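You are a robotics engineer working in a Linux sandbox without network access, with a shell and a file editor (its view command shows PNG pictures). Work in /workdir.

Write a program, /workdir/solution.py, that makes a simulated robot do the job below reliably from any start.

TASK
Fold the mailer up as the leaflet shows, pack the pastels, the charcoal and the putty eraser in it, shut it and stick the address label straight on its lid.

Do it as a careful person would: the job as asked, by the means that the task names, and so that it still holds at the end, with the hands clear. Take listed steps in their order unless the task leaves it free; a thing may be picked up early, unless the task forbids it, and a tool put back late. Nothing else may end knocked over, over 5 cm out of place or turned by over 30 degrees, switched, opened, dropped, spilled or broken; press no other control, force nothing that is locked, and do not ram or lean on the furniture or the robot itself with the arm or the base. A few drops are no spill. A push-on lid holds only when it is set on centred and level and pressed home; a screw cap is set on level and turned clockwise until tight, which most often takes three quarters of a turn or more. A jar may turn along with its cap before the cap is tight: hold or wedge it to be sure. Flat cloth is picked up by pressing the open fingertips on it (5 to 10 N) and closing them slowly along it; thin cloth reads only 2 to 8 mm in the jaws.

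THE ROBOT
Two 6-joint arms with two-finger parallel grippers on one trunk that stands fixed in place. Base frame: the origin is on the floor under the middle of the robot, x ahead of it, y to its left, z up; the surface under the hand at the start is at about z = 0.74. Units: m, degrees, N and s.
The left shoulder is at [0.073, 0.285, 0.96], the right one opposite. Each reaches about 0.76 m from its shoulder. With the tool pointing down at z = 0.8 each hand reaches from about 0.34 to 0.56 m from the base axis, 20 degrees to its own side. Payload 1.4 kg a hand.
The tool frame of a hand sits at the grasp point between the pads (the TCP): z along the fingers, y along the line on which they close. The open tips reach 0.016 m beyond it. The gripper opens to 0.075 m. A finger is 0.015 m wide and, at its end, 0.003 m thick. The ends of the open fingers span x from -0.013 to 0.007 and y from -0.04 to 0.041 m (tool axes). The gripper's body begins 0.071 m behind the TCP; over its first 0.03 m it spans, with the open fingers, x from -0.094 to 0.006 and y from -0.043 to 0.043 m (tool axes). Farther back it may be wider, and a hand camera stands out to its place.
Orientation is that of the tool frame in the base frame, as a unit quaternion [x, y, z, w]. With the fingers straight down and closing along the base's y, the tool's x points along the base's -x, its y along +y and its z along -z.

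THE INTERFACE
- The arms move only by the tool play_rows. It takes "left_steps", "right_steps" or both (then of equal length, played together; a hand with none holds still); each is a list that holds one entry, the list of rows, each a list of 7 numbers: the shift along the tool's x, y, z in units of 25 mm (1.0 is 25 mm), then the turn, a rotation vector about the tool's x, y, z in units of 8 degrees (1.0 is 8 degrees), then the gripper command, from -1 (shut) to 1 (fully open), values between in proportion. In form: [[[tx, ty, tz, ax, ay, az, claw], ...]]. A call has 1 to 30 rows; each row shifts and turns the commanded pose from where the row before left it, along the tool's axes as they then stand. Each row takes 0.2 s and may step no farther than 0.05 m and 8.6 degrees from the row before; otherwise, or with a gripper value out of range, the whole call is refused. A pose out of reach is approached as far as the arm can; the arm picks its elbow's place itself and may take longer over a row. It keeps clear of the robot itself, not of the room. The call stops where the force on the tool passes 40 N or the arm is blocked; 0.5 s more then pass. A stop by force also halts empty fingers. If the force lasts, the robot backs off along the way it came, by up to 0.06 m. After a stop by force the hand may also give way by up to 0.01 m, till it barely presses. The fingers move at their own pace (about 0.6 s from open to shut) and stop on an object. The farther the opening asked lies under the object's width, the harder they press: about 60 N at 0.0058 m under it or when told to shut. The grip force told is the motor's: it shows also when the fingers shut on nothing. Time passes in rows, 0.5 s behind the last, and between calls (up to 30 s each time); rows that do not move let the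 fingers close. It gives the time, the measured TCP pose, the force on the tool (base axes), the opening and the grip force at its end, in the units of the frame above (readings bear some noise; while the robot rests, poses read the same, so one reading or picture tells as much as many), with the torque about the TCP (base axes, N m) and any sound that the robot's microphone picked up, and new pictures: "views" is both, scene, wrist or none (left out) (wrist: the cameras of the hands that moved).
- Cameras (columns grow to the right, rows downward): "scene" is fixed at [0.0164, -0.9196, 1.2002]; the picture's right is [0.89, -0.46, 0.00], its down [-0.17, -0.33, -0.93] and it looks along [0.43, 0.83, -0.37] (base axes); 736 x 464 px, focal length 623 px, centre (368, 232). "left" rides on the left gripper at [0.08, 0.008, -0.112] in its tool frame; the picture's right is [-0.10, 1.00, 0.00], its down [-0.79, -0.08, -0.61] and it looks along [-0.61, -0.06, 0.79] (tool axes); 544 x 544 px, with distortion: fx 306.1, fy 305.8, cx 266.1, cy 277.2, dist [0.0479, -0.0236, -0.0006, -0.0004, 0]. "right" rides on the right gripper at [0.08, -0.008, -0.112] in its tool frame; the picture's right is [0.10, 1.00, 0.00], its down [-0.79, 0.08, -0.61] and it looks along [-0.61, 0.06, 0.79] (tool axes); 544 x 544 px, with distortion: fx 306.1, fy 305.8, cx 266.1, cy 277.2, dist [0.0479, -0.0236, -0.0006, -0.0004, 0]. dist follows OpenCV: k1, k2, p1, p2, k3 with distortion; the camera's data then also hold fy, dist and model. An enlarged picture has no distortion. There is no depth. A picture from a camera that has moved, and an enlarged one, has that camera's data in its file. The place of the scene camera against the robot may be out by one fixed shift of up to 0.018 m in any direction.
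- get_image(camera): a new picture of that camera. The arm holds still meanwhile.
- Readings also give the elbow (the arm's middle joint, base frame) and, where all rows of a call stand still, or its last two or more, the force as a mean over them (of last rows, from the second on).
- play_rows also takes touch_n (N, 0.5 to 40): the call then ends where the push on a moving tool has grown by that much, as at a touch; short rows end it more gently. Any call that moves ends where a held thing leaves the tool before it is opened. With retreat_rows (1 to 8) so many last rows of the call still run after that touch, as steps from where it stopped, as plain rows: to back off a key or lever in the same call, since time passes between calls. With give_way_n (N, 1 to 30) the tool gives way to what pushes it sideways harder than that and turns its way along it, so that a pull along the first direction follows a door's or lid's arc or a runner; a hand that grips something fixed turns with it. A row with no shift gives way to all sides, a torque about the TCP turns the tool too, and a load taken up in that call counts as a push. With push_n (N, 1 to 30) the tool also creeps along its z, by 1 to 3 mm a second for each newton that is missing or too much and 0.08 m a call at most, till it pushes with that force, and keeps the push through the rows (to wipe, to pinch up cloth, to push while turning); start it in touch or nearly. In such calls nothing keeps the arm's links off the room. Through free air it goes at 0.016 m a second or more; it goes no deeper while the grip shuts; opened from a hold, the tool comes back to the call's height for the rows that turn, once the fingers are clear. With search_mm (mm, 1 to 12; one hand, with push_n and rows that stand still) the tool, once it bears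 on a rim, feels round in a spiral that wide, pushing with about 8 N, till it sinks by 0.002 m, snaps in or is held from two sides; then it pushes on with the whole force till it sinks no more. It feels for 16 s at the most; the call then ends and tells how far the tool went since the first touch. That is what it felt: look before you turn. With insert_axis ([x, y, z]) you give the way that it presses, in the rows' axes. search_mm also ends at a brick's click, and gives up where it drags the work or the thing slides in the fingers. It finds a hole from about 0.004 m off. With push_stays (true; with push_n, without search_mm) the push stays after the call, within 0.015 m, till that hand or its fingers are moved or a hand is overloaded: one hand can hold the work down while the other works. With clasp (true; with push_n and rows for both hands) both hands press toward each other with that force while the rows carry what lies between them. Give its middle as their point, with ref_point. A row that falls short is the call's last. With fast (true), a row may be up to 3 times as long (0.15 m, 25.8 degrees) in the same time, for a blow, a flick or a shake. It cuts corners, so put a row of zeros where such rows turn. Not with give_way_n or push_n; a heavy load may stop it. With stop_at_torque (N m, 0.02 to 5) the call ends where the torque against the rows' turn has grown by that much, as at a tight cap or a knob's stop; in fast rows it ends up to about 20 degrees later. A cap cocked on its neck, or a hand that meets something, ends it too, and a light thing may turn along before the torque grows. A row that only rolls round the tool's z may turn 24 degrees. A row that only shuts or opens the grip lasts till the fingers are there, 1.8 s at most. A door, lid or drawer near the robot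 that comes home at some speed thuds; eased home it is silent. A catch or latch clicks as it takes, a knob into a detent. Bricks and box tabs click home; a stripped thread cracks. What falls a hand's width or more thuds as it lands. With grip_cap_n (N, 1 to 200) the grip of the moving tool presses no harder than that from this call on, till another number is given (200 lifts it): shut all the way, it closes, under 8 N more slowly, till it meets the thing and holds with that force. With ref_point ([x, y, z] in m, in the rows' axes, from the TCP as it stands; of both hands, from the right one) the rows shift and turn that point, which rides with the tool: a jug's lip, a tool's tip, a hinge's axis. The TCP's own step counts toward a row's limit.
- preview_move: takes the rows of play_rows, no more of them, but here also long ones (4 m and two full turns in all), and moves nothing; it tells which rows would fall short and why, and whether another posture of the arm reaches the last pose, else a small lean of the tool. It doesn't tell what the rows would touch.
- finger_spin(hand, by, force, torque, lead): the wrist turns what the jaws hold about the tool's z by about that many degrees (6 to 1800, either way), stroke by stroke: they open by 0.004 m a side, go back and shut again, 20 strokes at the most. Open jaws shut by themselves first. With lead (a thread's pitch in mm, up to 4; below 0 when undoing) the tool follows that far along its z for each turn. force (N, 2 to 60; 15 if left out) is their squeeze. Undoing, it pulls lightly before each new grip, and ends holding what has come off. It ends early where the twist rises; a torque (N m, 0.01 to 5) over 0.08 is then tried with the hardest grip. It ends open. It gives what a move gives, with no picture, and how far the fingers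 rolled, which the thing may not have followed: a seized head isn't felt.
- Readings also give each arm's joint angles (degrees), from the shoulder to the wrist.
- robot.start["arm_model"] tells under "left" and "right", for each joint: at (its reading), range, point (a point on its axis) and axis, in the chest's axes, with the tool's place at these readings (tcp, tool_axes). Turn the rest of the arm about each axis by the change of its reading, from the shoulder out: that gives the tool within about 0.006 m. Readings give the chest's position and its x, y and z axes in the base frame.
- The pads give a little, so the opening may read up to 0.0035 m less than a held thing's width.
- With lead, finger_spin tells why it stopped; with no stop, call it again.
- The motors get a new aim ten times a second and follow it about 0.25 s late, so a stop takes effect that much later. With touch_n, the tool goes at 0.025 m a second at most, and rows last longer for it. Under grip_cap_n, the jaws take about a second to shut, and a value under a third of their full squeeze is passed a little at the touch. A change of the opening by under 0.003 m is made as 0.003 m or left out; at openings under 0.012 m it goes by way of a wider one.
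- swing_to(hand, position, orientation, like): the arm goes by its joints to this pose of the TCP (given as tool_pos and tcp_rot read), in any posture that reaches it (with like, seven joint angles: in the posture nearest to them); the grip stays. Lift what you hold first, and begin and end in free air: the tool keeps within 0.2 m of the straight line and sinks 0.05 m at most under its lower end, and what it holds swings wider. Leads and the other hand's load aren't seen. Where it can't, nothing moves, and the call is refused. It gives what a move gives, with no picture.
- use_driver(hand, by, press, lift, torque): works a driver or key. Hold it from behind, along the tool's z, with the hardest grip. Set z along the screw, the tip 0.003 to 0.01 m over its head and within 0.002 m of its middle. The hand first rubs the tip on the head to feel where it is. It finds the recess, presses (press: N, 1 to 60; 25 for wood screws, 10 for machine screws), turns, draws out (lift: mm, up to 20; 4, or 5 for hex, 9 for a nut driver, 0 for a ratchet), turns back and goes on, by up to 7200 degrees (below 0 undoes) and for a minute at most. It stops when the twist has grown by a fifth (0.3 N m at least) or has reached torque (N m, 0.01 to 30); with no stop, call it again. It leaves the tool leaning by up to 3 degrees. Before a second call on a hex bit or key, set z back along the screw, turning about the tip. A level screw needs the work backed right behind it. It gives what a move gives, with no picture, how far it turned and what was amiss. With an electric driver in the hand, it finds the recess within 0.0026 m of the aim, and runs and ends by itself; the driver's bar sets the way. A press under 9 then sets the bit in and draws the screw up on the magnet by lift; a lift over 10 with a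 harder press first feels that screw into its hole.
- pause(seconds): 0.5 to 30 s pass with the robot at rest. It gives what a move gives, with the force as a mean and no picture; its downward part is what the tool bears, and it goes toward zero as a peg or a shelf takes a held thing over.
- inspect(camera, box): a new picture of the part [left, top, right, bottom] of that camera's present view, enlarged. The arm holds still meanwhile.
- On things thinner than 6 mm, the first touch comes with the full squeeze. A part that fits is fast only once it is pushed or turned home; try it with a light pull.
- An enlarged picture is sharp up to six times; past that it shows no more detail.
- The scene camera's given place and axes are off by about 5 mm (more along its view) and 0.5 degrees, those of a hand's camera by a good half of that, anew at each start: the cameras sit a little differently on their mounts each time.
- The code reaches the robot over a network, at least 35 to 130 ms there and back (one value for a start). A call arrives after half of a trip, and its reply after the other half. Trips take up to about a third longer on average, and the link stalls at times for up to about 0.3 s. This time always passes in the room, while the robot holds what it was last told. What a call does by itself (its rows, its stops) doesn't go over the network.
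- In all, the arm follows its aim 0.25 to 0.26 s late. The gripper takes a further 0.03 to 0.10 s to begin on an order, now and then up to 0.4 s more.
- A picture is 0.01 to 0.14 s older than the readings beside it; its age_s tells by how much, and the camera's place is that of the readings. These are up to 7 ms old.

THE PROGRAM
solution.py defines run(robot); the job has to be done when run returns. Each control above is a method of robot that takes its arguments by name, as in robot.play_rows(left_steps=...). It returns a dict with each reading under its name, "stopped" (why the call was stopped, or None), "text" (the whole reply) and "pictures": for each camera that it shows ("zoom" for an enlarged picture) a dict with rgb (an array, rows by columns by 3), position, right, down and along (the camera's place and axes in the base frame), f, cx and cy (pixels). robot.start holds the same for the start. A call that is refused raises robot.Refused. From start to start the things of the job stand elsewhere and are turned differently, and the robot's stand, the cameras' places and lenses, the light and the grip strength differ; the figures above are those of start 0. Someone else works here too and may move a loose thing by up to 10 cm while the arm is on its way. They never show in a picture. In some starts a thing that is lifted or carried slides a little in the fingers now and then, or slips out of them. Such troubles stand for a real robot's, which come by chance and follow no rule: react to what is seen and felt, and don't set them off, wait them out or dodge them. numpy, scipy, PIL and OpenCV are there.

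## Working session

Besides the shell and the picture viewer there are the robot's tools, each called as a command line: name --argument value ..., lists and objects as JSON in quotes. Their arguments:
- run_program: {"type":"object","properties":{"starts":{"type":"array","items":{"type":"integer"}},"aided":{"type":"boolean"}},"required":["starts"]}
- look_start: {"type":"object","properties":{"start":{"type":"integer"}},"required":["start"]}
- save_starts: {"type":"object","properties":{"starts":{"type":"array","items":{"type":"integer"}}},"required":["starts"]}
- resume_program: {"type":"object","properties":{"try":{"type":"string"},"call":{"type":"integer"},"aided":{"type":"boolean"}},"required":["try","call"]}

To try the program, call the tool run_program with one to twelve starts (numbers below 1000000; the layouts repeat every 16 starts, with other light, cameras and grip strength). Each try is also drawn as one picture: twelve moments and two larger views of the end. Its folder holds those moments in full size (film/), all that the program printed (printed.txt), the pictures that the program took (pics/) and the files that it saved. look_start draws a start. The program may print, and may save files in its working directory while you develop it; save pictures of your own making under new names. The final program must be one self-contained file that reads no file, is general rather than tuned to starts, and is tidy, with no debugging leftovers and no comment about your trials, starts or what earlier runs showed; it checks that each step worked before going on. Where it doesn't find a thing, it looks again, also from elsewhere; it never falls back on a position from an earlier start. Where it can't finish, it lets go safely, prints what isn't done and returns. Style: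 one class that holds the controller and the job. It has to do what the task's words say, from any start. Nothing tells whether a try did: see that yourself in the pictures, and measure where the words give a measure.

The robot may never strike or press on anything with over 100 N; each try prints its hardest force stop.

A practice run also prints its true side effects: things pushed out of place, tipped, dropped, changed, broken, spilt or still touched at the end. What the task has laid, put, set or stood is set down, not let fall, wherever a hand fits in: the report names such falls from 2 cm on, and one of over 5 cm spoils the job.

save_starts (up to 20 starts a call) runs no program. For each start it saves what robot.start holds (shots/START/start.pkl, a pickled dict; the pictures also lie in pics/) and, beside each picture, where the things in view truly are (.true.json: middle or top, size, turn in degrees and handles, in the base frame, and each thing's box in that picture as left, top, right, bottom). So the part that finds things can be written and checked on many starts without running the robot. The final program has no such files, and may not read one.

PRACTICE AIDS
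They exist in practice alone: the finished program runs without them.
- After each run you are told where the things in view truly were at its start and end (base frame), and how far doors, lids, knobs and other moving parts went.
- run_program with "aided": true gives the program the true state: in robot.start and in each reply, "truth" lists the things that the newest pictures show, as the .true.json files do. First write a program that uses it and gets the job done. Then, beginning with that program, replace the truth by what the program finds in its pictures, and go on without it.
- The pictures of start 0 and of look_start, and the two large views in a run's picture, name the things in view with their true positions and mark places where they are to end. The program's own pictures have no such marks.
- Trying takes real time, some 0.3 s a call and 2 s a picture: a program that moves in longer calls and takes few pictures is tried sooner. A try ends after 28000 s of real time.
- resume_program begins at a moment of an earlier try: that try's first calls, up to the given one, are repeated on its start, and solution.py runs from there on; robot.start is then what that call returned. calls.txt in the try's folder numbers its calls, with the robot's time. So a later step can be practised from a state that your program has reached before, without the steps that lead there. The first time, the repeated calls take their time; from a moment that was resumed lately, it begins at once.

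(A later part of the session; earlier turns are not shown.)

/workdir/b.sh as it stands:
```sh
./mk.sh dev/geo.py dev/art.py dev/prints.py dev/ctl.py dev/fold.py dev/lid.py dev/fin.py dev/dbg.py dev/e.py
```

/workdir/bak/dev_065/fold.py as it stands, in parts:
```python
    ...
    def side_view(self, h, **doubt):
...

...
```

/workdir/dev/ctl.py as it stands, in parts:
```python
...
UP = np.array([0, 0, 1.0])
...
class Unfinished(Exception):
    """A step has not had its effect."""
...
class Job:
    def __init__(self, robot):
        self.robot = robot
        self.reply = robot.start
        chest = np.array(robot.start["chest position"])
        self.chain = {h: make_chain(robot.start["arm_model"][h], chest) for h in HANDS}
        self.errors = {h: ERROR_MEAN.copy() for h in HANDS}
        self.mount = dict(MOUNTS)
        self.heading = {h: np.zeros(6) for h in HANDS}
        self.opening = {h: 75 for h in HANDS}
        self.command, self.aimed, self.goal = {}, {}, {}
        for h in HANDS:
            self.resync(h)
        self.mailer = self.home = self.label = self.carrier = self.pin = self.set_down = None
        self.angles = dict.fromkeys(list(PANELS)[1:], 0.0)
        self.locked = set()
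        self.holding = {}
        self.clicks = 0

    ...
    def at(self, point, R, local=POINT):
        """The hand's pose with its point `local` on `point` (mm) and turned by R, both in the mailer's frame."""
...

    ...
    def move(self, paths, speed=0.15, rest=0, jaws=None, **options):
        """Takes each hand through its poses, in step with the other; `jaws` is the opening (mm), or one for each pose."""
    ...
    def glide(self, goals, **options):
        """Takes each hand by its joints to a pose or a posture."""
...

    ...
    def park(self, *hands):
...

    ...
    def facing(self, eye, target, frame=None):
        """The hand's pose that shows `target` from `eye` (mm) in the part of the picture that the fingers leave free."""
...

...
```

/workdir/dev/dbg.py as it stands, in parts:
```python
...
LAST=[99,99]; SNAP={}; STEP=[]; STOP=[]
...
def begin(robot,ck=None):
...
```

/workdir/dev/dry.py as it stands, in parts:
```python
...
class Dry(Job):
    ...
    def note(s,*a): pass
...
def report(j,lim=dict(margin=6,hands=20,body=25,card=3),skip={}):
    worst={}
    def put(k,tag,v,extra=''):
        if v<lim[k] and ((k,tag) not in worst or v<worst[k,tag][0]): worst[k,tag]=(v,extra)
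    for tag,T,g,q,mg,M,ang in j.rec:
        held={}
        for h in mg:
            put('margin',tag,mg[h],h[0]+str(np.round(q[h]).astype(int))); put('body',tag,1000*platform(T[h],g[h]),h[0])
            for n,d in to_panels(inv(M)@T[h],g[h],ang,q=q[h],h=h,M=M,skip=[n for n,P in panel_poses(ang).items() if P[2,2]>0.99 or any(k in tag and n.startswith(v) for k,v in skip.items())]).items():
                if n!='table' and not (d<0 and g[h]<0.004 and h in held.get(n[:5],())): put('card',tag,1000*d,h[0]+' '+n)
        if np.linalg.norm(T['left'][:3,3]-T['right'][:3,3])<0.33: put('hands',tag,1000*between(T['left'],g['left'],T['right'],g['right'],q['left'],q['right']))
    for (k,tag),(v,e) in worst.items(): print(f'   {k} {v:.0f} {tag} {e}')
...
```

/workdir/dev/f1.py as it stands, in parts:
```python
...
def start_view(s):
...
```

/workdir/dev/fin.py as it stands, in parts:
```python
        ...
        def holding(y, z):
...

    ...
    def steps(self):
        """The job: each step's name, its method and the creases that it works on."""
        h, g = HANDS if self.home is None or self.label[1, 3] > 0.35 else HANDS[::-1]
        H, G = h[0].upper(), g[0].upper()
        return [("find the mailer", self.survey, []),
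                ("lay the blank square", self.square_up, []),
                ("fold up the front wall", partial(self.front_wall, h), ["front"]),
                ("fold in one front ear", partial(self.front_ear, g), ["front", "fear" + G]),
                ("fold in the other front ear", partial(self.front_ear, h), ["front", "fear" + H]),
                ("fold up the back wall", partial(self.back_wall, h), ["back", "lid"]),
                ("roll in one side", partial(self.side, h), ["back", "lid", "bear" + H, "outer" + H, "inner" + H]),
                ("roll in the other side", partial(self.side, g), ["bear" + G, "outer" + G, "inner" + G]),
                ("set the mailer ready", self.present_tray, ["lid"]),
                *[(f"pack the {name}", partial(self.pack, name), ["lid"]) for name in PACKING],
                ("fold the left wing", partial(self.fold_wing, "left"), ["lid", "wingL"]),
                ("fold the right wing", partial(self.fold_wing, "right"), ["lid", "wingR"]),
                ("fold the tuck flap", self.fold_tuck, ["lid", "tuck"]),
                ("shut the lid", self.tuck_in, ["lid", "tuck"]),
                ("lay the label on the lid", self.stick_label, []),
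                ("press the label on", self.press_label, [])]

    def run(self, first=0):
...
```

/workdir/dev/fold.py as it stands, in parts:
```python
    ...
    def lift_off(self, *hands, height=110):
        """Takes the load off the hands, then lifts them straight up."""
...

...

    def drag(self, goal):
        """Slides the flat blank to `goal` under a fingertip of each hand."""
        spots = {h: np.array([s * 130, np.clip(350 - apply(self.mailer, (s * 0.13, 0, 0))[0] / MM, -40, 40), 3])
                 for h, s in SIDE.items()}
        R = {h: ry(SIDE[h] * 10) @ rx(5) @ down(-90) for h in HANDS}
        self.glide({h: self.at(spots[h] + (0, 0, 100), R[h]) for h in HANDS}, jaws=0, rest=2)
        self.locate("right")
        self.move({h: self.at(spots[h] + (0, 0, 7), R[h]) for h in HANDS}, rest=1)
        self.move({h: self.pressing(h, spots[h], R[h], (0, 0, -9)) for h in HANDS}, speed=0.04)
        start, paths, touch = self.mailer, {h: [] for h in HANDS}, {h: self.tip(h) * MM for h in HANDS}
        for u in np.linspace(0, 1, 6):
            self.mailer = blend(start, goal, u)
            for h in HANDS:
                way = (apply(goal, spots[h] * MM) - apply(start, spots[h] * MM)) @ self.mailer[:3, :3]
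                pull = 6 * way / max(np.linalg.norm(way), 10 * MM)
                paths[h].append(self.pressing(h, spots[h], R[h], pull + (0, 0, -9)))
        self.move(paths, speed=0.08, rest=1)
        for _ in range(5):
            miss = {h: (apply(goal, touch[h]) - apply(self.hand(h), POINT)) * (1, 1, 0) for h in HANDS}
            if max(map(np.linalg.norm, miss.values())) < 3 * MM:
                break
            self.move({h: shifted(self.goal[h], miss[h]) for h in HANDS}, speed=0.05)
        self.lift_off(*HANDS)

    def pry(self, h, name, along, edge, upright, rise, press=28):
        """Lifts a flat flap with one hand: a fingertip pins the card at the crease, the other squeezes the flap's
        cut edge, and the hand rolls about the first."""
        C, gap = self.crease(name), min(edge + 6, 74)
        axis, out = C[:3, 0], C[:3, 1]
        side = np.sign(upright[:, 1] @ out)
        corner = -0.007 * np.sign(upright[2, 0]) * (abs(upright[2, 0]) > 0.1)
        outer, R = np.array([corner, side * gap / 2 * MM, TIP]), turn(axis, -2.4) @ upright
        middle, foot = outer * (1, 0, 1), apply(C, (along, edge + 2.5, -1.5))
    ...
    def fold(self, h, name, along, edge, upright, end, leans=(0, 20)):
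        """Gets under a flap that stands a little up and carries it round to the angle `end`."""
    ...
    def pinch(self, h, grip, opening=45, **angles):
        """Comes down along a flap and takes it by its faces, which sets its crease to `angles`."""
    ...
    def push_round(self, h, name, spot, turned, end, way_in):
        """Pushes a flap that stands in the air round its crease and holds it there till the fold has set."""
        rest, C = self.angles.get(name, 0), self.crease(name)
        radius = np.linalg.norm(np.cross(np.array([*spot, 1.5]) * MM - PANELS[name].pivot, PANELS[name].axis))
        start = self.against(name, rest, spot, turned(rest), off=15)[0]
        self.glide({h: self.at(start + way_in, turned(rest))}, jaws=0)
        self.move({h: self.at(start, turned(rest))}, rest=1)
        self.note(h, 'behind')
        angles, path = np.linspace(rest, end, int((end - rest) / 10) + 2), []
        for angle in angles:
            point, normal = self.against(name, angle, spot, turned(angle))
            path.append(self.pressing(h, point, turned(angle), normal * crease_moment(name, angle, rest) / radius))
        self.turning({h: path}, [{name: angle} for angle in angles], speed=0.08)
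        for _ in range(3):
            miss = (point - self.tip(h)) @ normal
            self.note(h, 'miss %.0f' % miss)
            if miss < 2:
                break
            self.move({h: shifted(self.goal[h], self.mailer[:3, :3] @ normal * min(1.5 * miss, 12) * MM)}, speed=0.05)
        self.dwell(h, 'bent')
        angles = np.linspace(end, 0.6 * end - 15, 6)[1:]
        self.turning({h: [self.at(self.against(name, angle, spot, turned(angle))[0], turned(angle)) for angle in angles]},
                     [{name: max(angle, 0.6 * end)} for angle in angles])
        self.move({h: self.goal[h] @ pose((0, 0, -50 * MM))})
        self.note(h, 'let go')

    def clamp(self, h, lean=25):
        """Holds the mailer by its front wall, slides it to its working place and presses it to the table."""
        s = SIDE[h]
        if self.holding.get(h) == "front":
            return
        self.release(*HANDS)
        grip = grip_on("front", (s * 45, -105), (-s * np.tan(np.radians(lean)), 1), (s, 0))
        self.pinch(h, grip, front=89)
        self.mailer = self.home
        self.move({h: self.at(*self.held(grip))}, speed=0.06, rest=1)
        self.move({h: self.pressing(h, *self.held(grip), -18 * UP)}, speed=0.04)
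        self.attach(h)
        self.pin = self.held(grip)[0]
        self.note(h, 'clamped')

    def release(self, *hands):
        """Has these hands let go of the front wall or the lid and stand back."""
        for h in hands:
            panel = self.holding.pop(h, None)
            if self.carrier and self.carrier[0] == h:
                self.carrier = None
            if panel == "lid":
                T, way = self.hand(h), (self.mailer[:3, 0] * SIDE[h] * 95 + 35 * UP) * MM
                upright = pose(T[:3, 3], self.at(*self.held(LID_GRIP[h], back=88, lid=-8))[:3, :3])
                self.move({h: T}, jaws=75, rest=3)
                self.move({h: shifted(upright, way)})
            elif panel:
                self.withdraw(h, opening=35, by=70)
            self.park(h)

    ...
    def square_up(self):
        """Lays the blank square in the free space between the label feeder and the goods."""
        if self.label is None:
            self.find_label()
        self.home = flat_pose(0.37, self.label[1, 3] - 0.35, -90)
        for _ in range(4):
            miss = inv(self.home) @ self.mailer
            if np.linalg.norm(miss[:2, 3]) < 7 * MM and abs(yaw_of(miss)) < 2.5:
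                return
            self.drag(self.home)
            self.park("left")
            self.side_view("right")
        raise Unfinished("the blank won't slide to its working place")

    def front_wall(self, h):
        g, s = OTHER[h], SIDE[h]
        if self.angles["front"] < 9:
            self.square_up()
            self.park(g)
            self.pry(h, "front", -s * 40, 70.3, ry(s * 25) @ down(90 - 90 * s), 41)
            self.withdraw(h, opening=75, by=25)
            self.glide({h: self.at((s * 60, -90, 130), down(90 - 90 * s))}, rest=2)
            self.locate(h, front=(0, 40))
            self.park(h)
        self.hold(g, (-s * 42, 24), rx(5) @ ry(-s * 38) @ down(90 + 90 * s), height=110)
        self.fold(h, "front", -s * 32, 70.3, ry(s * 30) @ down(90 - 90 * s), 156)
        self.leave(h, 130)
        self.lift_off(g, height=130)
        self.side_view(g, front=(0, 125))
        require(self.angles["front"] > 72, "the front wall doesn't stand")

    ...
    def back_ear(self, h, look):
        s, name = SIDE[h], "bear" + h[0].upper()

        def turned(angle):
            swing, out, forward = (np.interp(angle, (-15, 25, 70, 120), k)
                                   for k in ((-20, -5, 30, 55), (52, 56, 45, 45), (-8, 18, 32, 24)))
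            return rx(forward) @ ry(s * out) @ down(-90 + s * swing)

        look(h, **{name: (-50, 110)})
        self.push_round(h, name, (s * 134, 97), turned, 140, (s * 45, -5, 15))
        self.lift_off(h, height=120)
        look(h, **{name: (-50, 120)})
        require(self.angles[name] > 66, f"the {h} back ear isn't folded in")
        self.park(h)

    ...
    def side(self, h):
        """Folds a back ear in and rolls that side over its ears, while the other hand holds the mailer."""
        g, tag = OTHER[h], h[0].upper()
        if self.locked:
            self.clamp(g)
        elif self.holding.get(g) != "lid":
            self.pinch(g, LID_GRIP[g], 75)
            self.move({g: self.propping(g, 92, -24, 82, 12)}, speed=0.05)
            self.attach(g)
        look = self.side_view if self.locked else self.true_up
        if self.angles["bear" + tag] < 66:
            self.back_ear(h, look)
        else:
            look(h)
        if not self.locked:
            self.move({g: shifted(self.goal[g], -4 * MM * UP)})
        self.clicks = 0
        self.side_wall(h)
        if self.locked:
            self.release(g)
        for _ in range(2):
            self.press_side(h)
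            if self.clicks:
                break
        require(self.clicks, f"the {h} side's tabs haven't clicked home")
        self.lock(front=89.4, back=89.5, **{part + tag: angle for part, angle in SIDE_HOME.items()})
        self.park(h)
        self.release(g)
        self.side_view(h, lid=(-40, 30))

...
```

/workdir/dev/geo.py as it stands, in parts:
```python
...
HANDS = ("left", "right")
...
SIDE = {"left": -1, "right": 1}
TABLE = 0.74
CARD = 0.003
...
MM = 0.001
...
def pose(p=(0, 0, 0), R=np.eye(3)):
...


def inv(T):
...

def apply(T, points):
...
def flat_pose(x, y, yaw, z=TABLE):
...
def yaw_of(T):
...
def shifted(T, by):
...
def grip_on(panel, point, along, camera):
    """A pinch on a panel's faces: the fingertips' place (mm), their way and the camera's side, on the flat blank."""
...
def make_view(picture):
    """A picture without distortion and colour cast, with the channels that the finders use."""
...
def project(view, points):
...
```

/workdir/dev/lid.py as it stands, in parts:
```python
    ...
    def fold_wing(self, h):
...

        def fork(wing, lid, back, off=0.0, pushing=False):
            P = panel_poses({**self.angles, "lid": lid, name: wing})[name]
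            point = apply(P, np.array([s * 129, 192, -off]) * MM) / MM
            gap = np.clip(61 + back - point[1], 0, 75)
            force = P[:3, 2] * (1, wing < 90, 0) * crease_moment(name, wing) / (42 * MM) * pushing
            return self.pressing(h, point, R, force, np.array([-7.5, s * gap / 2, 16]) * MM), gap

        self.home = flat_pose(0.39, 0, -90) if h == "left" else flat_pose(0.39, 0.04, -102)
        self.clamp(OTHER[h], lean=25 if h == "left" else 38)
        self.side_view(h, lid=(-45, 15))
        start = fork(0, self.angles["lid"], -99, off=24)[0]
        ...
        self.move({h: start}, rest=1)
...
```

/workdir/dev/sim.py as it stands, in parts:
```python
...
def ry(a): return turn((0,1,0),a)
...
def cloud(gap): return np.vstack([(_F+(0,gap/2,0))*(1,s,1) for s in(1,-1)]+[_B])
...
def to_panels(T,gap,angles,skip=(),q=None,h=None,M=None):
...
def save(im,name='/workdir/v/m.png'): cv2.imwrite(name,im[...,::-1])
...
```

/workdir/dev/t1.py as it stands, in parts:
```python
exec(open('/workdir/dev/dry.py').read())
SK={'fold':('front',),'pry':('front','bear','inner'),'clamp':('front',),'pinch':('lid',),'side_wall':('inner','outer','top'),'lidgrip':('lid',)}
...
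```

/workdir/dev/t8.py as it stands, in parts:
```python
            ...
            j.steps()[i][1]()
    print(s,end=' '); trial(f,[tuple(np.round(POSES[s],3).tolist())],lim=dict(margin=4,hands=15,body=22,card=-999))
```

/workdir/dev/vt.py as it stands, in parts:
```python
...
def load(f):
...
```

```bash
cd /workdir; grep -h -A12 '"mailer leaflet"' shots/5/pics/000_right.true.json | tr -d ' \n' | cut -c1-300; echo; grep -n "def cloud" -A3 dev/sim.py | cut -c1-200; python3 - <<'E'
p='/workdir/dev/lid.py'; s=open(p).read()
s=s.replace('''        self.home = flat_pose(0.39, 0, -90) if h == "left" else flat_pose(0.39, 0.04, -102)\n''','')
open(p,'w').write(s)
p='/workdir/dev/fold.py'; s=open(p).read()
a=s.index("    def drag(self"); b=s.index("        R = {h: ry(SIDE[h] * 10)")
s=s[:a]+'''    def drag(self, goal, across, level):
        """Slides the mailer to `goal` under a fingertip of each hand, `across` from its middle and at that `level` (mm)."""
        spots = {h: np.array([s * across, np.clip(350 + level - apply(self.mailer, (s * across * MM, 0, 0))[0] / MM, -40, 40), level])
                 for h, s in SIDE.items()}
'''+s[b:]
s=s.replace("self.at(spots[h] + (0, 0, 100), R[h])","self.at(spots[h] + (0, 0, 100 - level / 2), R[h])").replace('''        self.lift_off(*HANDS)
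''','''        self.lift_off(*HANDS, height=110 + level / 2)
''')
a=s.index("        for _ in range(4):\n            miss = inv(self.home)"); b=s.index("    def front_wall")
s=s[:a]+'''        self.slide_home(130, 3, within=7)

'''+s[b:]
s=s.replace('''    def pry(self''','''    def slide_home(self, across, level, within):
        for _ in range(4):
            miss = inv(self.home) @ self.mailer
            if np.linalg.norm(miss[:2, 3]) < within * MM and abs(yaw_of(miss)) < within / 2.8:
                return
            self.drag(self.home, across, level)
            self.park("left")
            self.side_view("right")
        raise Unfinished("the mailer won't slide to its working place")

    def pry(self''')
open(p,'w').write(s)
p='/workdir/dev/fin.py'; s=open(p).read()
s=s.replace('''        self.side_view("right")
        self.glide({"right": self.facing((200''','''        self.home = flat_pose(0.39, 0.04, -102)
        self.slide_home(75, 74, within=14)
        self.glide({"right": self.facing((200''')
open(p,'w').write(s)
p='/workdir/dev/dry.py'; s=open(p).read()
s=s.replace("            for n,d in to_panels(","""            if 'L' in j.__dict__:
                c=apply(T[h],cloud(g[h]))-(*j.L,TABLE)
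                put('leaflet',tag,1000*np.maximum((0.185+0.42*c[:,2]-c[:,0])*0.92,np.maximum(c[:,1]+0.505,c[:,2]-0.265)).min(),h[0]); put('feeder',tag,1000*(np.abs(c-(0.026,0,0))-(0.06,0.06,0.075)).max(1).min(),h[0])
            for n,d in {} if lim['card']<-99 else to_panels(""").replace("card=3)","card=3,leaflet=15,feeder=12)")
open(p,'w').write(s)
E
sed -i 's/card=-999/card=-999,leaflet=15,feeder=12/; s/hands=15,body=22/hands=10,body=19/' dev/t8.py
(python3 dev/t8.py 1 17 0 1 2 3 4 5 6 7 > /tmp/a.txt 2>&1 &  python3 dev/t8.py 1 17 8 9 10 11 12 13 14 15 > /tmp/b.txt 2>&1; wait); cat /tmp/a.txt /tmp/b.txt | grep -v 'feeder.*take_label' | cut -c1-150 | head -70
```

```text
{"time_s":0.0,"things":[{"name":"mailer","centre":[0.252,0.032,0.741],"size":[0.196,0.118,0.003],"yaw":-72.0,"tilt":0,"foot_top_z":[0.74,0.743],"box":[539,111,548,138]},{"name":"pastels","centre":[0.391,-0.285,0.757],"size":[0.1,0.052,0.018],"yaw":-67.0,"tilt":0,"foot_top_z":[0.748,0.766],"box":[228

31:def cloud(gap): return np.vstack([(_F+(0,gap/2,0))*(1,s,1) for s in(1,-1)]+[_B])
32-def ik(h,T,q=None):
33-    if q is not None:
34-        r=inverse(CH[h],ERR,T,q)
0 (0.307, -0.049, -68.116)
   feeder 8 push_round:580<back_ear<side l
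   feeder 11 side_wall:742<side l
   feeder 11 side_wall:749<side l
1 (0.401, 0.117, -87.878)
   feeder 7 push_round:580<back_ear<side l
   feeder 11 side_wall:742<side l
   feeder 11 side_wall:749<side l
2 (0.336, -0.048, -61.728)
   feeder 8 push_round:580<back_ear<side l
   feeder 11 side_wall:742<side l
   feeder 11 side_wall:749<side l
3 (0.345, 0.098, -106.266)
   feeder -1 push_round:580<back_ear<side l
4 (0.277, 0.12, -95.356)
   feeder 7 push_round:580<back_ear<side l
   feeder 11 side_wall:742<side l
   feeder 11 side_wall:749<side l
5 (0.252, 0.032, -71.665)
   feeder -6 push_round:598<back_ear<side l
   feeder -3 lift_off:400<back_ear<side l
   leaflet 14 true_up:715<back_ear<side r
   leaflet 13 side:784 r
   feeder 11 side_wall:742<side l
   feeder 11 side_wall:749<side l
   leaflet -7 release:625<side r
   leaflet 1 release:626<side r
   leaflet -17 push_round:580<back_ear<side r
   leaflet -28 push_round:581<back_ear<side r
   leaflet -14 push_round:587<back_ear<side r
6 (0.304, 0.042, -72.652)
   feeder 7 push_round:580<back_ear<side l
   feeder 11 side_wall:742<side l
   feeder 11 side_wall:749<side l
7 (0.454, -0.063, -57.168)
   feeder -7 push_round:580<back_ear<side l
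   feeder 10 push_round:581<back_ear<side l
   margin 3 pack:971 r[-19  66  28  85  82 -91]
   feeder 2 fold_wing:846 l
8 (0.415, 0.09, -89.86)
   feeder -1 push_round:580<back_ear<side l
9 (0.294, 0.007, -95.764)
   feeder 7 push_round:580<back_ear<side l
   feeder 11 side_wall:742<side l
   feeder 11 side_wall:749<side l
10 (0.3, 0.011, -94.736)
   leaflet 6 hook:492<back_wall r
   leaflet -1 hook:493<back_wall r
   leaflet -3 hook:497<back_wall r
   leaflet -6 hook:499<back_wall r
   leaflet -6 hook:507<back_wall r
   leaflet -15 push_round:580<back_ear<side r
   leaflet -25 push_round:581<back_ear<side r
   leaflet -12 push_round:587<back_ear<side r
   feeder -5 push_round:598<back_ear<side l
   feeder -2 lift_off:400<back_ear<side l
   feeder 11 side_wall:742<side l
   feeder 11 side_wall:749<side l
11 (0.353, 0.055, -93.757)
   feeder -1 push_round:580<back_ear<side l
12 (0.253, 0.022, -95.526)
   feeder -6 push_round:598<back_ear<side l
   feeder -3 lift_off:400<back_ear<side l
   leaflet 14 true_up:715<back_ear<side r
   leaflet 13 side:784 r
   feeder 11 side_wall:742<side l
   feeder 11 side_wall:749<side l
   leaflet -7 release:625<side r
   leaflet 1 release:626<side r
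   leaflet -17 push_round:580<back_ear<side r
```

```bash
cd /workdir; cat > /tmp/a.py <<'E'
__name__='x'; exec(open('/workdir/dev/f1.py').read())
ims=[]
for s,cam in ((13,'scene'),(5,'right'),(10,'right')):
    st=pickle.load(open(f'/workdir/shots/{s}/start.pkl','rb')); v=make_view(st['pictures'][cam]) if cam=='scene' else start_view(s)[0]
    k=[k for k in json.load(open(f'/workdir/shots/{s}/pics/000_{cam}.true.json'))['things'] if 'leaflet' in k['name']][0]; print(k)
    im=np.clip(v.colour,0,255).astype('u1').copy(); c=np.array([*k['centre'][:2],TABLE])
    for sl,col in ((0.53,(255,0,0)),):
        P=c+np.array([(-0.0965,-0.21,0),(-0.0965,0.21,0),(-0.0965+sl*0.262,0.21,0.262),(-0.0965+sl*0.262,-0.21,0.262)])
        cv2.polylines(im,[project(v,apply(inv(v.T),P)).astype('i4')],True,col,1)
    ims.append(im[:464])
Image.fromarray(np.hstack(ims)).save('/workdir/v/m.png')
E
python3 /tmp/a.py
```

```text
Traceback (most recent call last):
  File "/tmp/a.py", line 5, in <module>
    k=[k for k in json.load(open(f'/workdir/shots/{s}/pics/000_{cam}.true.json'))['things'] if 'leaflet' in k['name']][0]; print(k)
      ~~~~~~~~~~~~~~~~~~~~~~~~~~~~~~~~~~~~~~~~~~~~~~~~~~~~~~~~~~~~~~~~~~~~~~~~~~~~~~~~~~~~~~~~~~~~~~~~~~~~~~~~~~~~~~~~^^^
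IndexError: list index out of range
```

View /workdir/v/m.png

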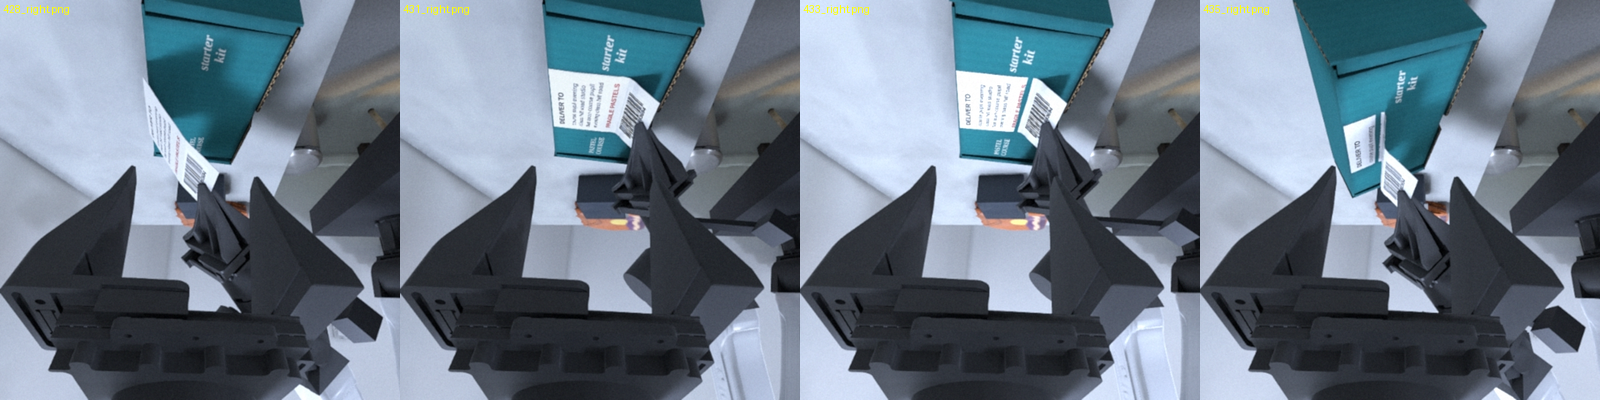

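```bash
cd /workdir; python3 - <<'E'
s=open('/tmp/a.py').read()
a=s.index("    k=[k for"); b=s.index("    im=np")
s=s[:a]+"    k={'centre':np.array({13:(.398,.38),5:(.298,.38),10:(.298,.33)}[s])+(0.281,-0.715)}\n"+s[b:]
s=s.replace(",(10,'right')","")
open('/tmp/a.py','w').write(s)
E
python3 /tmp/a.py; grep -ho '"name": "mailer leaflet"[^}]*' shots/*/pics/*.true.json | head -2
```

```text
"name": "mailer leaflet", "centre": [0.579, -0.335, 0.873], "size": [0.42, 0.193, 0.265], "yaw": -90.0, "tilt": 0, "foot_top_z": [0.74, 1.005], "box": [-16, 270, 141, 557]
"name": "mailer leaflet", "centre": [0.579, -0.335, 0.873], "size": [0.42, 0.193, 0.265], "yaw": -90.0, "tilt": 0, "foot_top_z": [0.74, 1.005], "box": [-16, 231, 455, 558]
```

View /workdir/v/m.png

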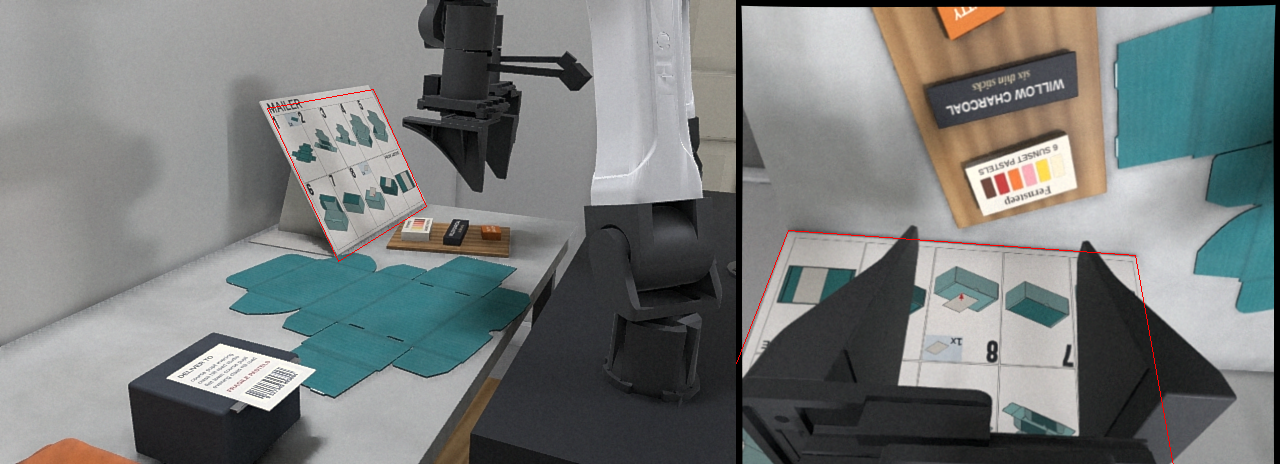

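```bash
cd /workdir; sed -i 's/(0.185+0.42\*c\[:,2\]-c\[:,0\])\*0.92/(0.185+0.53*c[:,2]-c[:,0])*0.88/' dev/dry.py; python3 - <<'E'
p='/workdir/dev/fold.py'; s=open(p).read()
a=s.index('        if self.holding.get(h) == "front":'); b=s.index("        self.mailer = self.home\n")
s=s[:a]+'''        if self.holding.get(h) != "front":
            self.release(*HANDS)
            self.clamping = grip_on("front", (s * 45, -105), (-s * np.tan(np.radians(lean)), 1), (s, 0))
            self.pinch(h, self.clamping, front=89)
        elif np.linalg.norm((self.mailer - self.home)[:2, 3]) < 12 * MM:
            return
        self.carrier, grip = None, self.clamping
'''+s[b:]
s=s.replace('''        if self.locked:
            self.clamp(g)
        elif''','''        if self.locked:
            y = np.clip(self.label[1, 3] - 0.35 + SIDE[h] * 0.04, -0.09, 0.13)
            self.home = flat_pose(min(0.37, self.label[0, 3] + 0.04), y, -90)
            self.clamp(g)
        elif''').replace('''        if not self.locked:
            self.move({g: shifted(self.goal[g], -4 * MM * UP)})
''','''        if self.locked:
            self.home = flat_pose(0.37, y, -90)
            self.clamp(g)
        else:
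            self.move({g: shifted(self.goal[g], -4 * MM * UP)})
''')
s=s.replace("self.move({h: self.goal[h] @ pose((0, 0, -50 * MM))})\n        self.note(h, 'let go')","self.move({h: shifted(self.goal[h] @ pose((0, 0, -35 * MM)), 25 * MM * UP)})\n        self.note(h, 'let go')")
s=s.replace("(s * 45, -5, 15)","(s * 42, -5, 32)")
open(p,'w').write(s)
p='/workdir/dev/fin.py'; s=open(p).read()
s=s.replace("self.label[1, 3] > 0.35 else","self.label[1, 3] > min(0.355, self.label[0, 3]) else")
open(p,'w').write(s)
p='/workdir/dev/ctl.py'; s=open(p).read()
s=s.replace("self.carrier = self.pin = self.set_down = None","self.carrier = self.clamping = self.pin = self.set_down = None")
open(p,'w').write(s)
E
sed -i 's/card=-999/card=float(os.environ.get("CARD",-999))/; s/^a,b=/import os\na,b=/' dev/t8.py
(CARD=12 python3 dev/t8.py 2 7 10 > /tmp/a.txt 2>&1 &  python3 dev/t8.py 2 12 0 2 5 7 13 14 > /tmp/b.txt 2>&1; wait); cat /tmp/a.txt | grep -v 'card.* \(front\|lid\|inner.\|outer.\|top.\)$' | grep -v 'fear' | cut -c1-150 | head -50; cat /tmp/b.txt
```

```text
10 (0.3, 0.011, -94.736)
   card 3 hook:497<back_wall l bearL
   card -1 hook:499<back_wall l bearL
   card -2 hook:507<back_wall l bearL
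   card -4 park:267<release<back_wall r tuck
   card -23 pinch:564<back_wall r wingR
   card -23 back_wall:686 r wingR
   card 9 lift_off:400<leave<back_wall l wingL
   card 6 park:267<leave<back_wall l wingL
   card -23 back_wall:691 r wingR
   card -23 back_wall:695 r wingR
   card -27 true_up:717<back_ear<side r wingR
   card -1 push_round:587<back_ear<side r bearR
   card -1 push_round:596<back_ear<side l bearL
   feeder 7 push_round:598<back_ear<side l
   card -1 side:791 r wingR
   feeder 11 side_wall:744<side l
   feeder 11 side_wall:751<side l
   card -3 jaws:259<side_wall<side l bearL
   card -4 side_wall:756<side l bearL
   leaflet 5 release:627<side r
   leaflet 14 release:628<side r
   leaflet 8 push_round:581<back_ear<side r
0 (0.307, -0.049, -68.116)
2 (0.336, -0.048, -61.728)
5 (0.252, 0.032, -71.665)
   feeder 7 push_round:598<back_ear<side l
   feeder 11 side_wall:744<side l
   feeder 11 side_wall:751<side l
   leaflet 6 release:627<side r
   leaflet 14 release:628<side r
   leaflet 8 push_round:581<back_ear<side r
7 (0.454, -0.063, -57.168)
   margin 3 pack:978 r[-19  66  28  85  82 -91]
   feeder 2 fold_wing:853 l
13 (0.376, 0.023, -98.997)
   feeder 10 push_round:580<back_ear<side l
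14 (0.439, 0.079, -70.661)
   feeder 5 push_round:580<back_ear<side l
   feeder 11 push_round:581<back_ear<side l
```

```bash
cd /workdir; sed -i 's/self.withdraw(h, opening=35, by=70)/self.withdraw(h, opening=35, by=60 if panel == "front" else 75)/' dev/fold.py; sed -i 's/self.home = flat_pose(0.39, 0, -90)/self.home = flat_pose(0.39, np.clip(self.label[1, 3] - 0.355, -0.025, 0), -90)/' dev/fin.py; python3 dev/t8.py 8 17 7 10 | grep -v take_label
cat > dev/e.py <<'E'
def exp(robot):
    LAST[:]=99,3
    begin(robot).run()
E
./b.sh
```

```text
7 (0.454, -0.063, -57.168)
   margin 3 pack:978 r[-19  66  28  85  82 -91]
   feeder 4 fold_wing:853 l
10 (0.3, 0.011, -94.736)
built
```

run_program --starts '[7,10,1,2]' --aided true

```text
start 7: the program ran to its end; ended at 310 s after 137 calls; force stops 0; side effects: none; picture: runs/066_start7/film.png
truly, at the start (base frame, m): mailer middle [0.454, -0.063, 0.741], turned -57.0 degrees; pastels middle [0.541, -0.469, 0.757], turned -108.0 degrees; mailer inside top [0.458, -0.061, 0.743], turned -57.0 degrees; charcoal middle [0.471, -0.442, 0.756], turned -114.0 degrees; putty eraser middle [0.408, -0.429, 0.756], turned -103.0 degrees; label middle [0.448, 0.33, 0.815], turned -90.0 degrees; picking board middle [0.48, -0.446, 0.744], turned -111.0 degrees; label feeder middle [0.474, 0.33, 0.777], turned -90.0 degrees; mailer right front ear middle [0.442, -0.215, 0.741], turned to -0.0 degrees (shut 90.0, open 0.0); folded orange t-shirt middle [0.472, 0.535, 0.771], turned -89.0 degrees; folded orange t-shirt middle [0.481, 0.528, 0.75], turned -91.0 degrees; mailer right inner wall middle [0.569, -0.24, 0.741], turned to 0.0 degrees (shut 90.0, open 0.0); mailer right wall top middle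 [0.548, -0.208, 0.741], turned to 0.0 degrees (shut 90.0, open 0.0); mailer front wall middle [0.375, -0.114, 0.741], turned to 0.0 degrees (shut 90.0, open 0.0); mailer right outer wall middle [0.527, -0.175, 0.741], turned to -0.0 degrees (shut 90.0, open 0.0); mailer left inner wall middle [0.34, 0.115, 0.741], turned to 0.0 degrees (shut 90.0, open 0.0)
truly, at the end (base frame, m): mailer middle [0.368, -0.021, 0.742], turned -89.0 degrees; pastels middle [0.541, -0.469, 0.757], turned -108.0 degrees; mailer inside top [0.372, -0.021, 0.743], turned -89.0 degrees; charcoal middle [0.471, -0.442, 0.756], turned -114.0 degrees; putty eraser middle [0.408, -0.429, 0.756], turned -103.0 degrees; label middle [0.448, 0.33, 0.815], turned -90.0 degrees; mailer left front ear middle [0.295, 0.096, 0.776], turned to -30.4 degrees (shut 90.0, open 0.0); mailer left wall top middle [0.367, 0.152, 0.742], turned to 0.2 degrees (shut 90.0, open 0.0); mailer left outer wall middle [0.367, 0.113, 0.742], turned to 0.0 degrees (shut 90.0, open 0.0); mailer left inner wall middle [0.366, 0.19, 0.742], turned to 0.0 degrees (shut 90.0, open 0.0); mailer front wall middle [0.309, -0.021, 0.777], turned to 89.4 degrees (shut 90.0, open 0.0); mailer left back ear middle [0.46, 0.102, 0.742], turned to 0.0 degrees (shut 90.0, open 0.0); mailer right inner wall middle [0.37, -0.232, 0.742], turned to 0.1 degrees (shut 90.0, open 0.0); mailer right wall top middle [0.37, -0.194, 0.742], turned to 0.3 degrees (shut 90.0, open 0.0); mailer right front ear middle [0.297, -0.139, 0.776], turned to -30.4 degrees (shut 90.0, open 0.0); mailer back wall middle [0.463, -0.02, 0.742], turned to -0.0 degrees (shut 90.0, open 0.0)
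truly, parts that move: mailer right front ear turns from 90 (shut) to 0 (open) degrees: -0 at the start, -55.3 to -0 on the way, -30.4 at the end; mailer right inner wall turns from 90 (shut) to 0 (open) degrees: 0 at the start, 0 to 0.1 on the way, 0.1 at the end; mailer right wall top turns from 90 (shut) to 0 (open) degrees: 0 at the start, 0 to 0.3 on the way, 0.3 at the end; mailer front wall turns from 90 (shut) to 0 (open) degrees: 0 at the start, 0 to 154.1 on the way, 89.4 at the end; mailer right outer wall turns from 90 (shut) to 0 (open) degrees: -0 at the start, -0 to 0.2 on the way, 0.2 at the end; mailer left inner wall turns from 90 (shut) to 0 (open) degrees: 0 at the start, 0 to 0 on the way, 0 at the end; mailer left wall top turns from 90 (shut) to 0 (open) degrees: 0 at the start, 0 to 0.2 on the way, 0.2 at the end; mailer left outer wall turns from 90 (shut) to 0 (open) degrees: -0 at the start, -0 to -0 on the way, 0 at the end
Trouble: an arm fell short of its aim
Trouble: an arm fell short of its aim
Trouble: an arm fell short of its aim
Not done: fold in one front ear; fold in the other front ear; fold up the back wall; roll in one side; roll in the other side; set the mailer ready; pack the charcoal; pack the pastels; pack the putty eraser; fold the left wing; fold the right wing; fold the tuck flap; shut the lid; lay the label on the lid; press the label on

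start 10: the program ran to its end; ended at 421 s after 184 calls; force stops 2, the hardest at 67 N; side effects: none; picture: runs/066_start10/film.png
truly, at the start (base frame, m): mailer middle [0.3, 0.011, 0.741], turned -95.0 degrees; pastels middle [0.39, -0.435, 0.757], turned -91.0 degrees; mailer inside top [0.304, 0.011, 0.743], turned -95.0 degrees; charcoal middle [0.315, -0.43, 0.756], turned -97.0 degrees; putty eraser middle [0.251, -0.436, 0.756], turned -86.0 degrees; label middle [0.298, 0.33, 0.815], turned -90.0 degrees; mailer front wall middle [0.206, 0.019, 0.741], turned to 0.0 degrees (shut 90.0, open 0.0); mailer back wall middle [0.394, 0.003, 0.741], turned to -0.0 degrees (shut 90.0, open 0.0); mailer left outer wall middle [0.311, 0.145, 0.741], turned to -0.0 degrees (shut 90.0, open 0.0); mailer left front ear middle [0.217, 0.14, 0.741], turned to -0.0 degrees (shut 90.0, open 0.0); mailer right inner wall middle [0.283, -0.199, 0.741], turned to 0.0 degrees (shut 90.0, open 0.0); mailer right front ear middle [0.197, -0.102, 0.741], turned to -0.0 degrees (shut 90.0, open 0.0); mailer right outer wall middle [0.289, -0.123, 0.741], turned to -0.0 degrees (shut 90.0, open 0.0); mailer left wall top middle [0.314, 0.183, 0.741], turned to 0.0 degrees (shut 90.0, open 0.0); mailer left back ear middle [0.403, 0.124, 0.741], turned to 0.0 degrees (shut 90.0, open 0.0); mailer right wall top middle [0.286, -0.161, 0.741], turned to 0.0 degrees (shut 90.0, open 0.0)
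truly, at the end (base frame, m): mailer middle [0.369, -0.019, 0.742], turned -90.0 degrees; pastels middle [0.39, -0.435, 0.757], turned -91.0 degrees; mailer inside top [0.373, -0.019, 0.743], turned -90.0 degrees; charcoal middle [0.315, -0.43, 0.756], turned -97.0 degrees; putty eraser middle [0.251, -0.436, 0.756], turned -86.0 degrees; label middle [0.298, 0.33, 0.815], turned -90.0 degrees; mailer left front ear middle [0.297, 0.099, 0.776], turned to -29.7 degrees (shut 90.0, open 0.0); mailer left wall top middle [0.369, 0.154, 0.742], turned to 0.1 degrees (shut 90.0, open 0.0); mailer left outer wall middle [0.369, 0.115, 0.742], turned to -0.0 degrees (shut 90.0, open 0.0); mailer left inner wall middle [0.369, 0.192, 0.742], turned to 0.0 degrees (shut 90.0, open 0.0); mailer front wall middle [0.31, -0.019, 0.777], turned to 89.7 degrees (shut 90.0, open 0.0); picking board middle [0.325, -0.431, 0.744], turned -94.0 degrees; label feeder middle [0.324, 0.33, 0.777], turned -90.0 degrees; mailer left back ear middle [0.462, 0.102, 0.742], turned to 0.0 degrees (shut 90.0, open 0.0); mailer right inner wall middle [0.369, -0.23, 0.742], turned to -0.0 degrees (shut 90.0, open 0.0); mailer right wall top middle [0.369, -0.192, 0.742], turned to 0.1 degrees (shut 90.0, open 0.0)
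truly, parts that move: mailer front wall turns from 90 (shut) to 0 (open) degrees: 0 at the start, 0 to 153.8 on the way, 89.7 at the end; mailer back wall turns from 90 (shut) to 0 (open) degrees: -0 at the start, -0.1 to -0 on the way, -0 at the end; mailer left outer wall turns from 90 (shut) to 0 (open) degrees: -0 at the start, -0 to -0 on the way, -0 at the end; mailer left front ear turns from 90 (shut) to 0 (open) degrees: -0 at the start, -54.3 to -0 on the way, -29.7 at the end; mailer right inner wall turns from 90 (shut) to 0 (open) degrees: 0 at the start, 0 to 0 on the way, -0 at the end; mailer right front ear turns from 90 (shut) to 0 (open) degrees: -0 at the start, -54.3 to 172 on the way, 103.4 at the end; mailer right outer wall turns from 90 (shut) to 0 (open) degrees: -0 at the start, -0 to 0.1 on the way, 0 at the end; mailer left wall top turns from 90 (shut) to 0 (open) degrees: 0 at the start, 0 to 0.1 on the way, 0.1 at the end
Trouble: an arm fell short of its aim
Trouble: stopped in row 4 (left hand): the force on the tool passed its limit at 51 N (the readings are from after the stop) (hand on the robot's body); the commanded pose is now the measured one
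Trouble: stopped in row 4 (left hand): the force on the tool passed its limit at 67 N (the readings are from after the stop) (hand on the robot's body); the commanded pose is now the measured one
Not done: fold in the other front ear; fold up the back wall; roll in one side; roll in the other side; set the mailer ready; pack the charcoal; pack the pastels; pack the putty eraser; fold the left wing; fold the right wing; fold the tuck flap; shut the lid; lay the label on the lid; press the label on

start 1: the program ran to its end; ended at 399 s after 173 calls; force stops 0; side effects: none; picture: runs/066_start1/film.png
truly, at the start (base frame, m): mailer middle [0.401, 0.117, 0.741], turned -88.0 degrees; pastels middle [0.435, -0.28, 0.757], turned -111.0 degrees; mailer inside top [0.405, 0.117, 0.743], turned -88.0 degrees; charcoal middle [0.366, -0.25, 0.756], turned -117.0 degrees; putty eraser middle [0.304, -0.233, 0.756], turned -106.0 degrees; label middle [0.348, 0.48, 0.815], turned -90.0 degrees; mailer right inner wall middle [0.409, -0.094, 0.741], turned to 0.0 degrees (shut 90.0, open 0.0); mailer right front ear middle [0.313, -0.007, 0.741], turned to -0.0 degrees (shut 90.0, open 0.0); mailer right wall top middle [0.408, -0.055, 0.741], turned to 0.0 degrees (shut 90.0, open 0.0); mailer front wall middle [0.307, 0.114, 0.741], turned to 0.0 degrees (shut 90.0, open 0.0); mailer right outer wall middle [0.406, -0.017, 0.741], turned to -0.0 degrees (shut 90.0, open 0.0); mailer left front ear middle [0.304, 0.235, 0.741], turned to -0.0 degrees (shut 90.0, open 0.0); picking board middle [0.376, -0.254, 0.744], turned -114.0 degrees; mailer left outer wall middle [0.396, 0.251, 0.741], turned to -0.0 degrees (shut 90.0, open 0.0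); mailer left wall top middle [0.395, 0.29, 0.741], turned to 0.0 degrees (shut 90.0, open 0.0); mailer right back ear middle [0.499, -0.001, 0.741], turned to 0.0 degrees (shut 90.0, open 0.0)
truly, at the end (base frame, m): mailer middle [0.363, 0.137, 0.742], turned -90.0 degrees; pastels middle [0.435, -0.28, 0.757], turned -111.0 degrees; mailer inside top [0.367, 0.137, 0.743], turned -90.0 degrees; charcoal middle [0.366, -0.25, 0.756], turned -117.0 degrees; putty eraser middle [0.304, -0.233, 0.756], turned -106.0 degrees; label middle [0.348, 0.48, 0.815], turned -90.0 degrees; mailer front wall middle [0.269, 0.137, 0.742], turned to 0.0 degrees (shut 90.0, open 0.0); mailer left front ear middle [0.271, 0.259, 0.742], turned to 0.5 degrees (shut 90.0, open 0.0); mailer left outer wall middle [0.364, 0.271, 0.742], turned to 0.0 degrees (shut 90.0, open 0.0); mailer left wall top middle [0.364, 0.31, 0.742], turned to 0.1 degrees (shut 90.0, open 0.0); mailer back wall middle [0.458, 0.136, 0.742], turned to -0.0 degrees (shut 90.0, open 0.0); mailer left back ear middle [0.457, 0.258, 0.742], turned to 0.0 degrees (shut 90.0, open 0.0); mailer left inner wall middle [0.365, 0.348, 0.742], turned to -0.0 degrees (shut 90.0, open 0.0); mailer right front ear middle [0.269, 0.016, 0.742], turned to 0.0 degrees (shut 90.0, open 0.0); mailer right outer wall middle [0.362, 0.003, 0.742], turned to 0.0 degrees (shut 90.0, open 0.0); mailer right back ear middle [0.456, 0.015, 0.742], turned to 0.0 degrees (shut 90.0, open 0.0)
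truly, parts that move: mailer right inner wall turns from 90 (shut) to 0 (open) degrees: 0 at the start, 0 to 0 on the way, -0 at the end; mailer right front ear turns from 90 (shut) to 0 (open) degrees: -0 at the start, -0 to -0 on the way, 0 at the end; mailer right wall top turns from 90 (shut) to 0 (open) degrees: 0 at the start, 0 to 0.1 on the way, 0.1 at the end; mailer front wall turns from 90 (shut) to 0 (open) degrees: 0 at the start, 0 to 0.2 on the way, 0 at the end; mailer right outer wall turns from 90 (shut) to 0 (open) degrees: -0 at the start, -0 to -0 on the way, 0 at the end; mailer left front ear turns from 90 (shut) to 0 (open) degrees: -0 at the start, -0 to 0.5 on the way, 0.5 at the end; mailer left outer wall turns from 90 (shut) to 0 (open) degrees: -0 at the start, -0 to 0.1 on the way, 0 at the end; mailer left wall top turns from 90 (shut) to 0 (open) degrees: 0 at the start, 0 to 0.1 on the way, 0.1 at the end
Trouble: the front wall doesn't stand
Trouble: the front flap can't be lifted
Trouble: the left hand can't reach [0.361 0.239 0.871]: [  5.  44.  78.  91.  64. -87.]
Trouble: the left hand can't reach [0.363 0.241 0.873]: [  5.  45.  77.  91.  64. -87.]

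start 2: the program ran to its end; ended at 605 s after 241 calls; force stops 0; side effects: none; picture: runs/066_start2/film.png
truly, at the start (base frame, m): mailer middle [0.336, -0.048, 0.741], turned -62.0 degrees; pastels middle [0.386, -0.415, 0.757], turned -84.0 degrees; mailer inside top [0.34, -0.046, 0.743], turned -62.0 degrees; charcoal middle [0.311, -0.418, 0.756], turned -90.0 degrees; putty eraser middle [0.248, -0.431, 0.756], turned -79.0 degrees; label middle [0.348, 0.28, 0.815], turned -90.0 degrees; mailer front wall middle [0.253, -0.093, 0.741], turned to 0.0 degrees (shut 90.0, open 0.0); mailer left front ear middle [0.197, 0.015, 0.741], turned to -0.0 degrees (shut 90.0, open 0.0); mailer left outer wall middle [0.273, 0.07, 0.741], turned to -0.0 degrees (shut 90.0, open 0.0); mailer left wall top middle [0.254, 0.104, 0.741], turned to 0.0 degrees (shut 90.0, open 0.0); mailer back wall middle [0.42, -0.003, 0.741], turned to -0.0 degrees (shut 90.0, open 0.0); mailer left back ear middle [0.361, 0.103, 0.741], turned to 0.0 degrees (shut 90.0, open 0.0); mailer left inner wall middle [0.236, 0.138, 0.741], turned to 0.0 degrees (shut 90.0, open 0.0); mailer right front ear middle [0.312, -0.199, 0.741], turned to -0.0 degrees (shut 90.0, open 0.0); mailer right outer wall middle [0.4, -0.166, 0.741], turned to -0.0 degrees (shut 90.0, open 0.0); picking board middle [0.321, -0.418, 0.744], turned -87.0 degrees
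truly, at the end (base frame, m): mailer middle [0.363, -0.075, 0.741], turned -87.0 degrees; pastels middle [0.386, -0.415, 0.757], turned -84.0 degrees; mailer inside top [0.367, -0.075, 0.743], turned -87.0 degrees; charcoal middle [0.311, -0.418, 0.756], turned -90.0 degrees; putty eraser middle [0.248, -0.431, 0.756], turned -79.0 degrees; label middle [0.348, 0.28, 0.815], turned -90.0 degrees; mailer right inner wall middle [0.369, -0.191, 0.817], turned to 73.9 degrees (shut 90.0, open 0.0); mailer right wall top middle [0.37, -0.221, 0.798], turned to 31.0 degrees (shut 90.0, open 0.0); mailer right lid wing middle [0.471, -0.184, 0.86], turned to -1.2 degrees (shut 90.0, open 0.0); mailer right front ear middle [0.333, -0.17, 0.777], turned to 92.5 degrees (shut 90.0, open 0.0); mailer right outer wall middle [0.369, -0.197, 0.768], turned to 48.1 degrees (shut 90.0, open 0.0); mailer right back ear middle [0.407, -0.169, 0.78], turned to 89.4 degrees (shut 90.0, open 0.0); label feeder middle [0.374, 0.28, 0.777], turned -90.0 degrees; mailer front wall middle [0.302, -0.078, 0.777], turned to 86.9 degrees (shut 90.0, open 0.0); mailer lid middle [0.465, -0.071, 0.86], turned to -22.2 degrees (shut 90.0, open 0.0); folded orange t-shirt middle [0.372, 0.485, 0.771], turned -89.0 degrees
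truly, parts that move: mailer front wall turns from 90 (shut) to 0 (open) degrees: 0 at the start, 0 to 150.6 on the way, 86.9 at the end; mailer left front ear turns from 90 (shut) to 0 (open) degrees: -0 at the start, -42.9 to 150.7 on the way, 90 at the end; mailer left outer wall turns from 90 (shut) to 0 (open) degrees: -0 at the start, -0 to 0.5 on the way, 0.3 at the end; mailer left wall top turns from 90 (shut) to 0 (open) degrees: 0 at the start, 0 to 0.1 on the way, 0.1 at the end; mailer back wall turns from 90 (shut) to 0 (open) degrees: -0 at the start, -1.3 to 143.6 on the way, 79.9 at the end; mailer left back ear turns from 90 (shut) to 0 (open) degrees: 0 at the start, -17 to 0 on the way, -5.9 at the end; mailer left inner wall turns from 90 (shut) to 0 (open) degrees: 0 at the start, 0 to 0 on the way, -0 at the end; mailer right front ear turns from 90 (shut) to 0 (open) degrees: -0 at the start, -42.9 to 172 on the way, 92.5 at the end
Trouble: an arm fell short of its aim
Trouble: the right side's tabs haven't clicked home
Trouble: the left hand can't reach [0.504 0.085 0.92 ]: [ 11.  77.   9. 114.  35. -67.]
Trouble: the left hand can't reach [0.503 0.087 0.92 ]: [ 11.  76.  10. 113.  35. -67.]
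```

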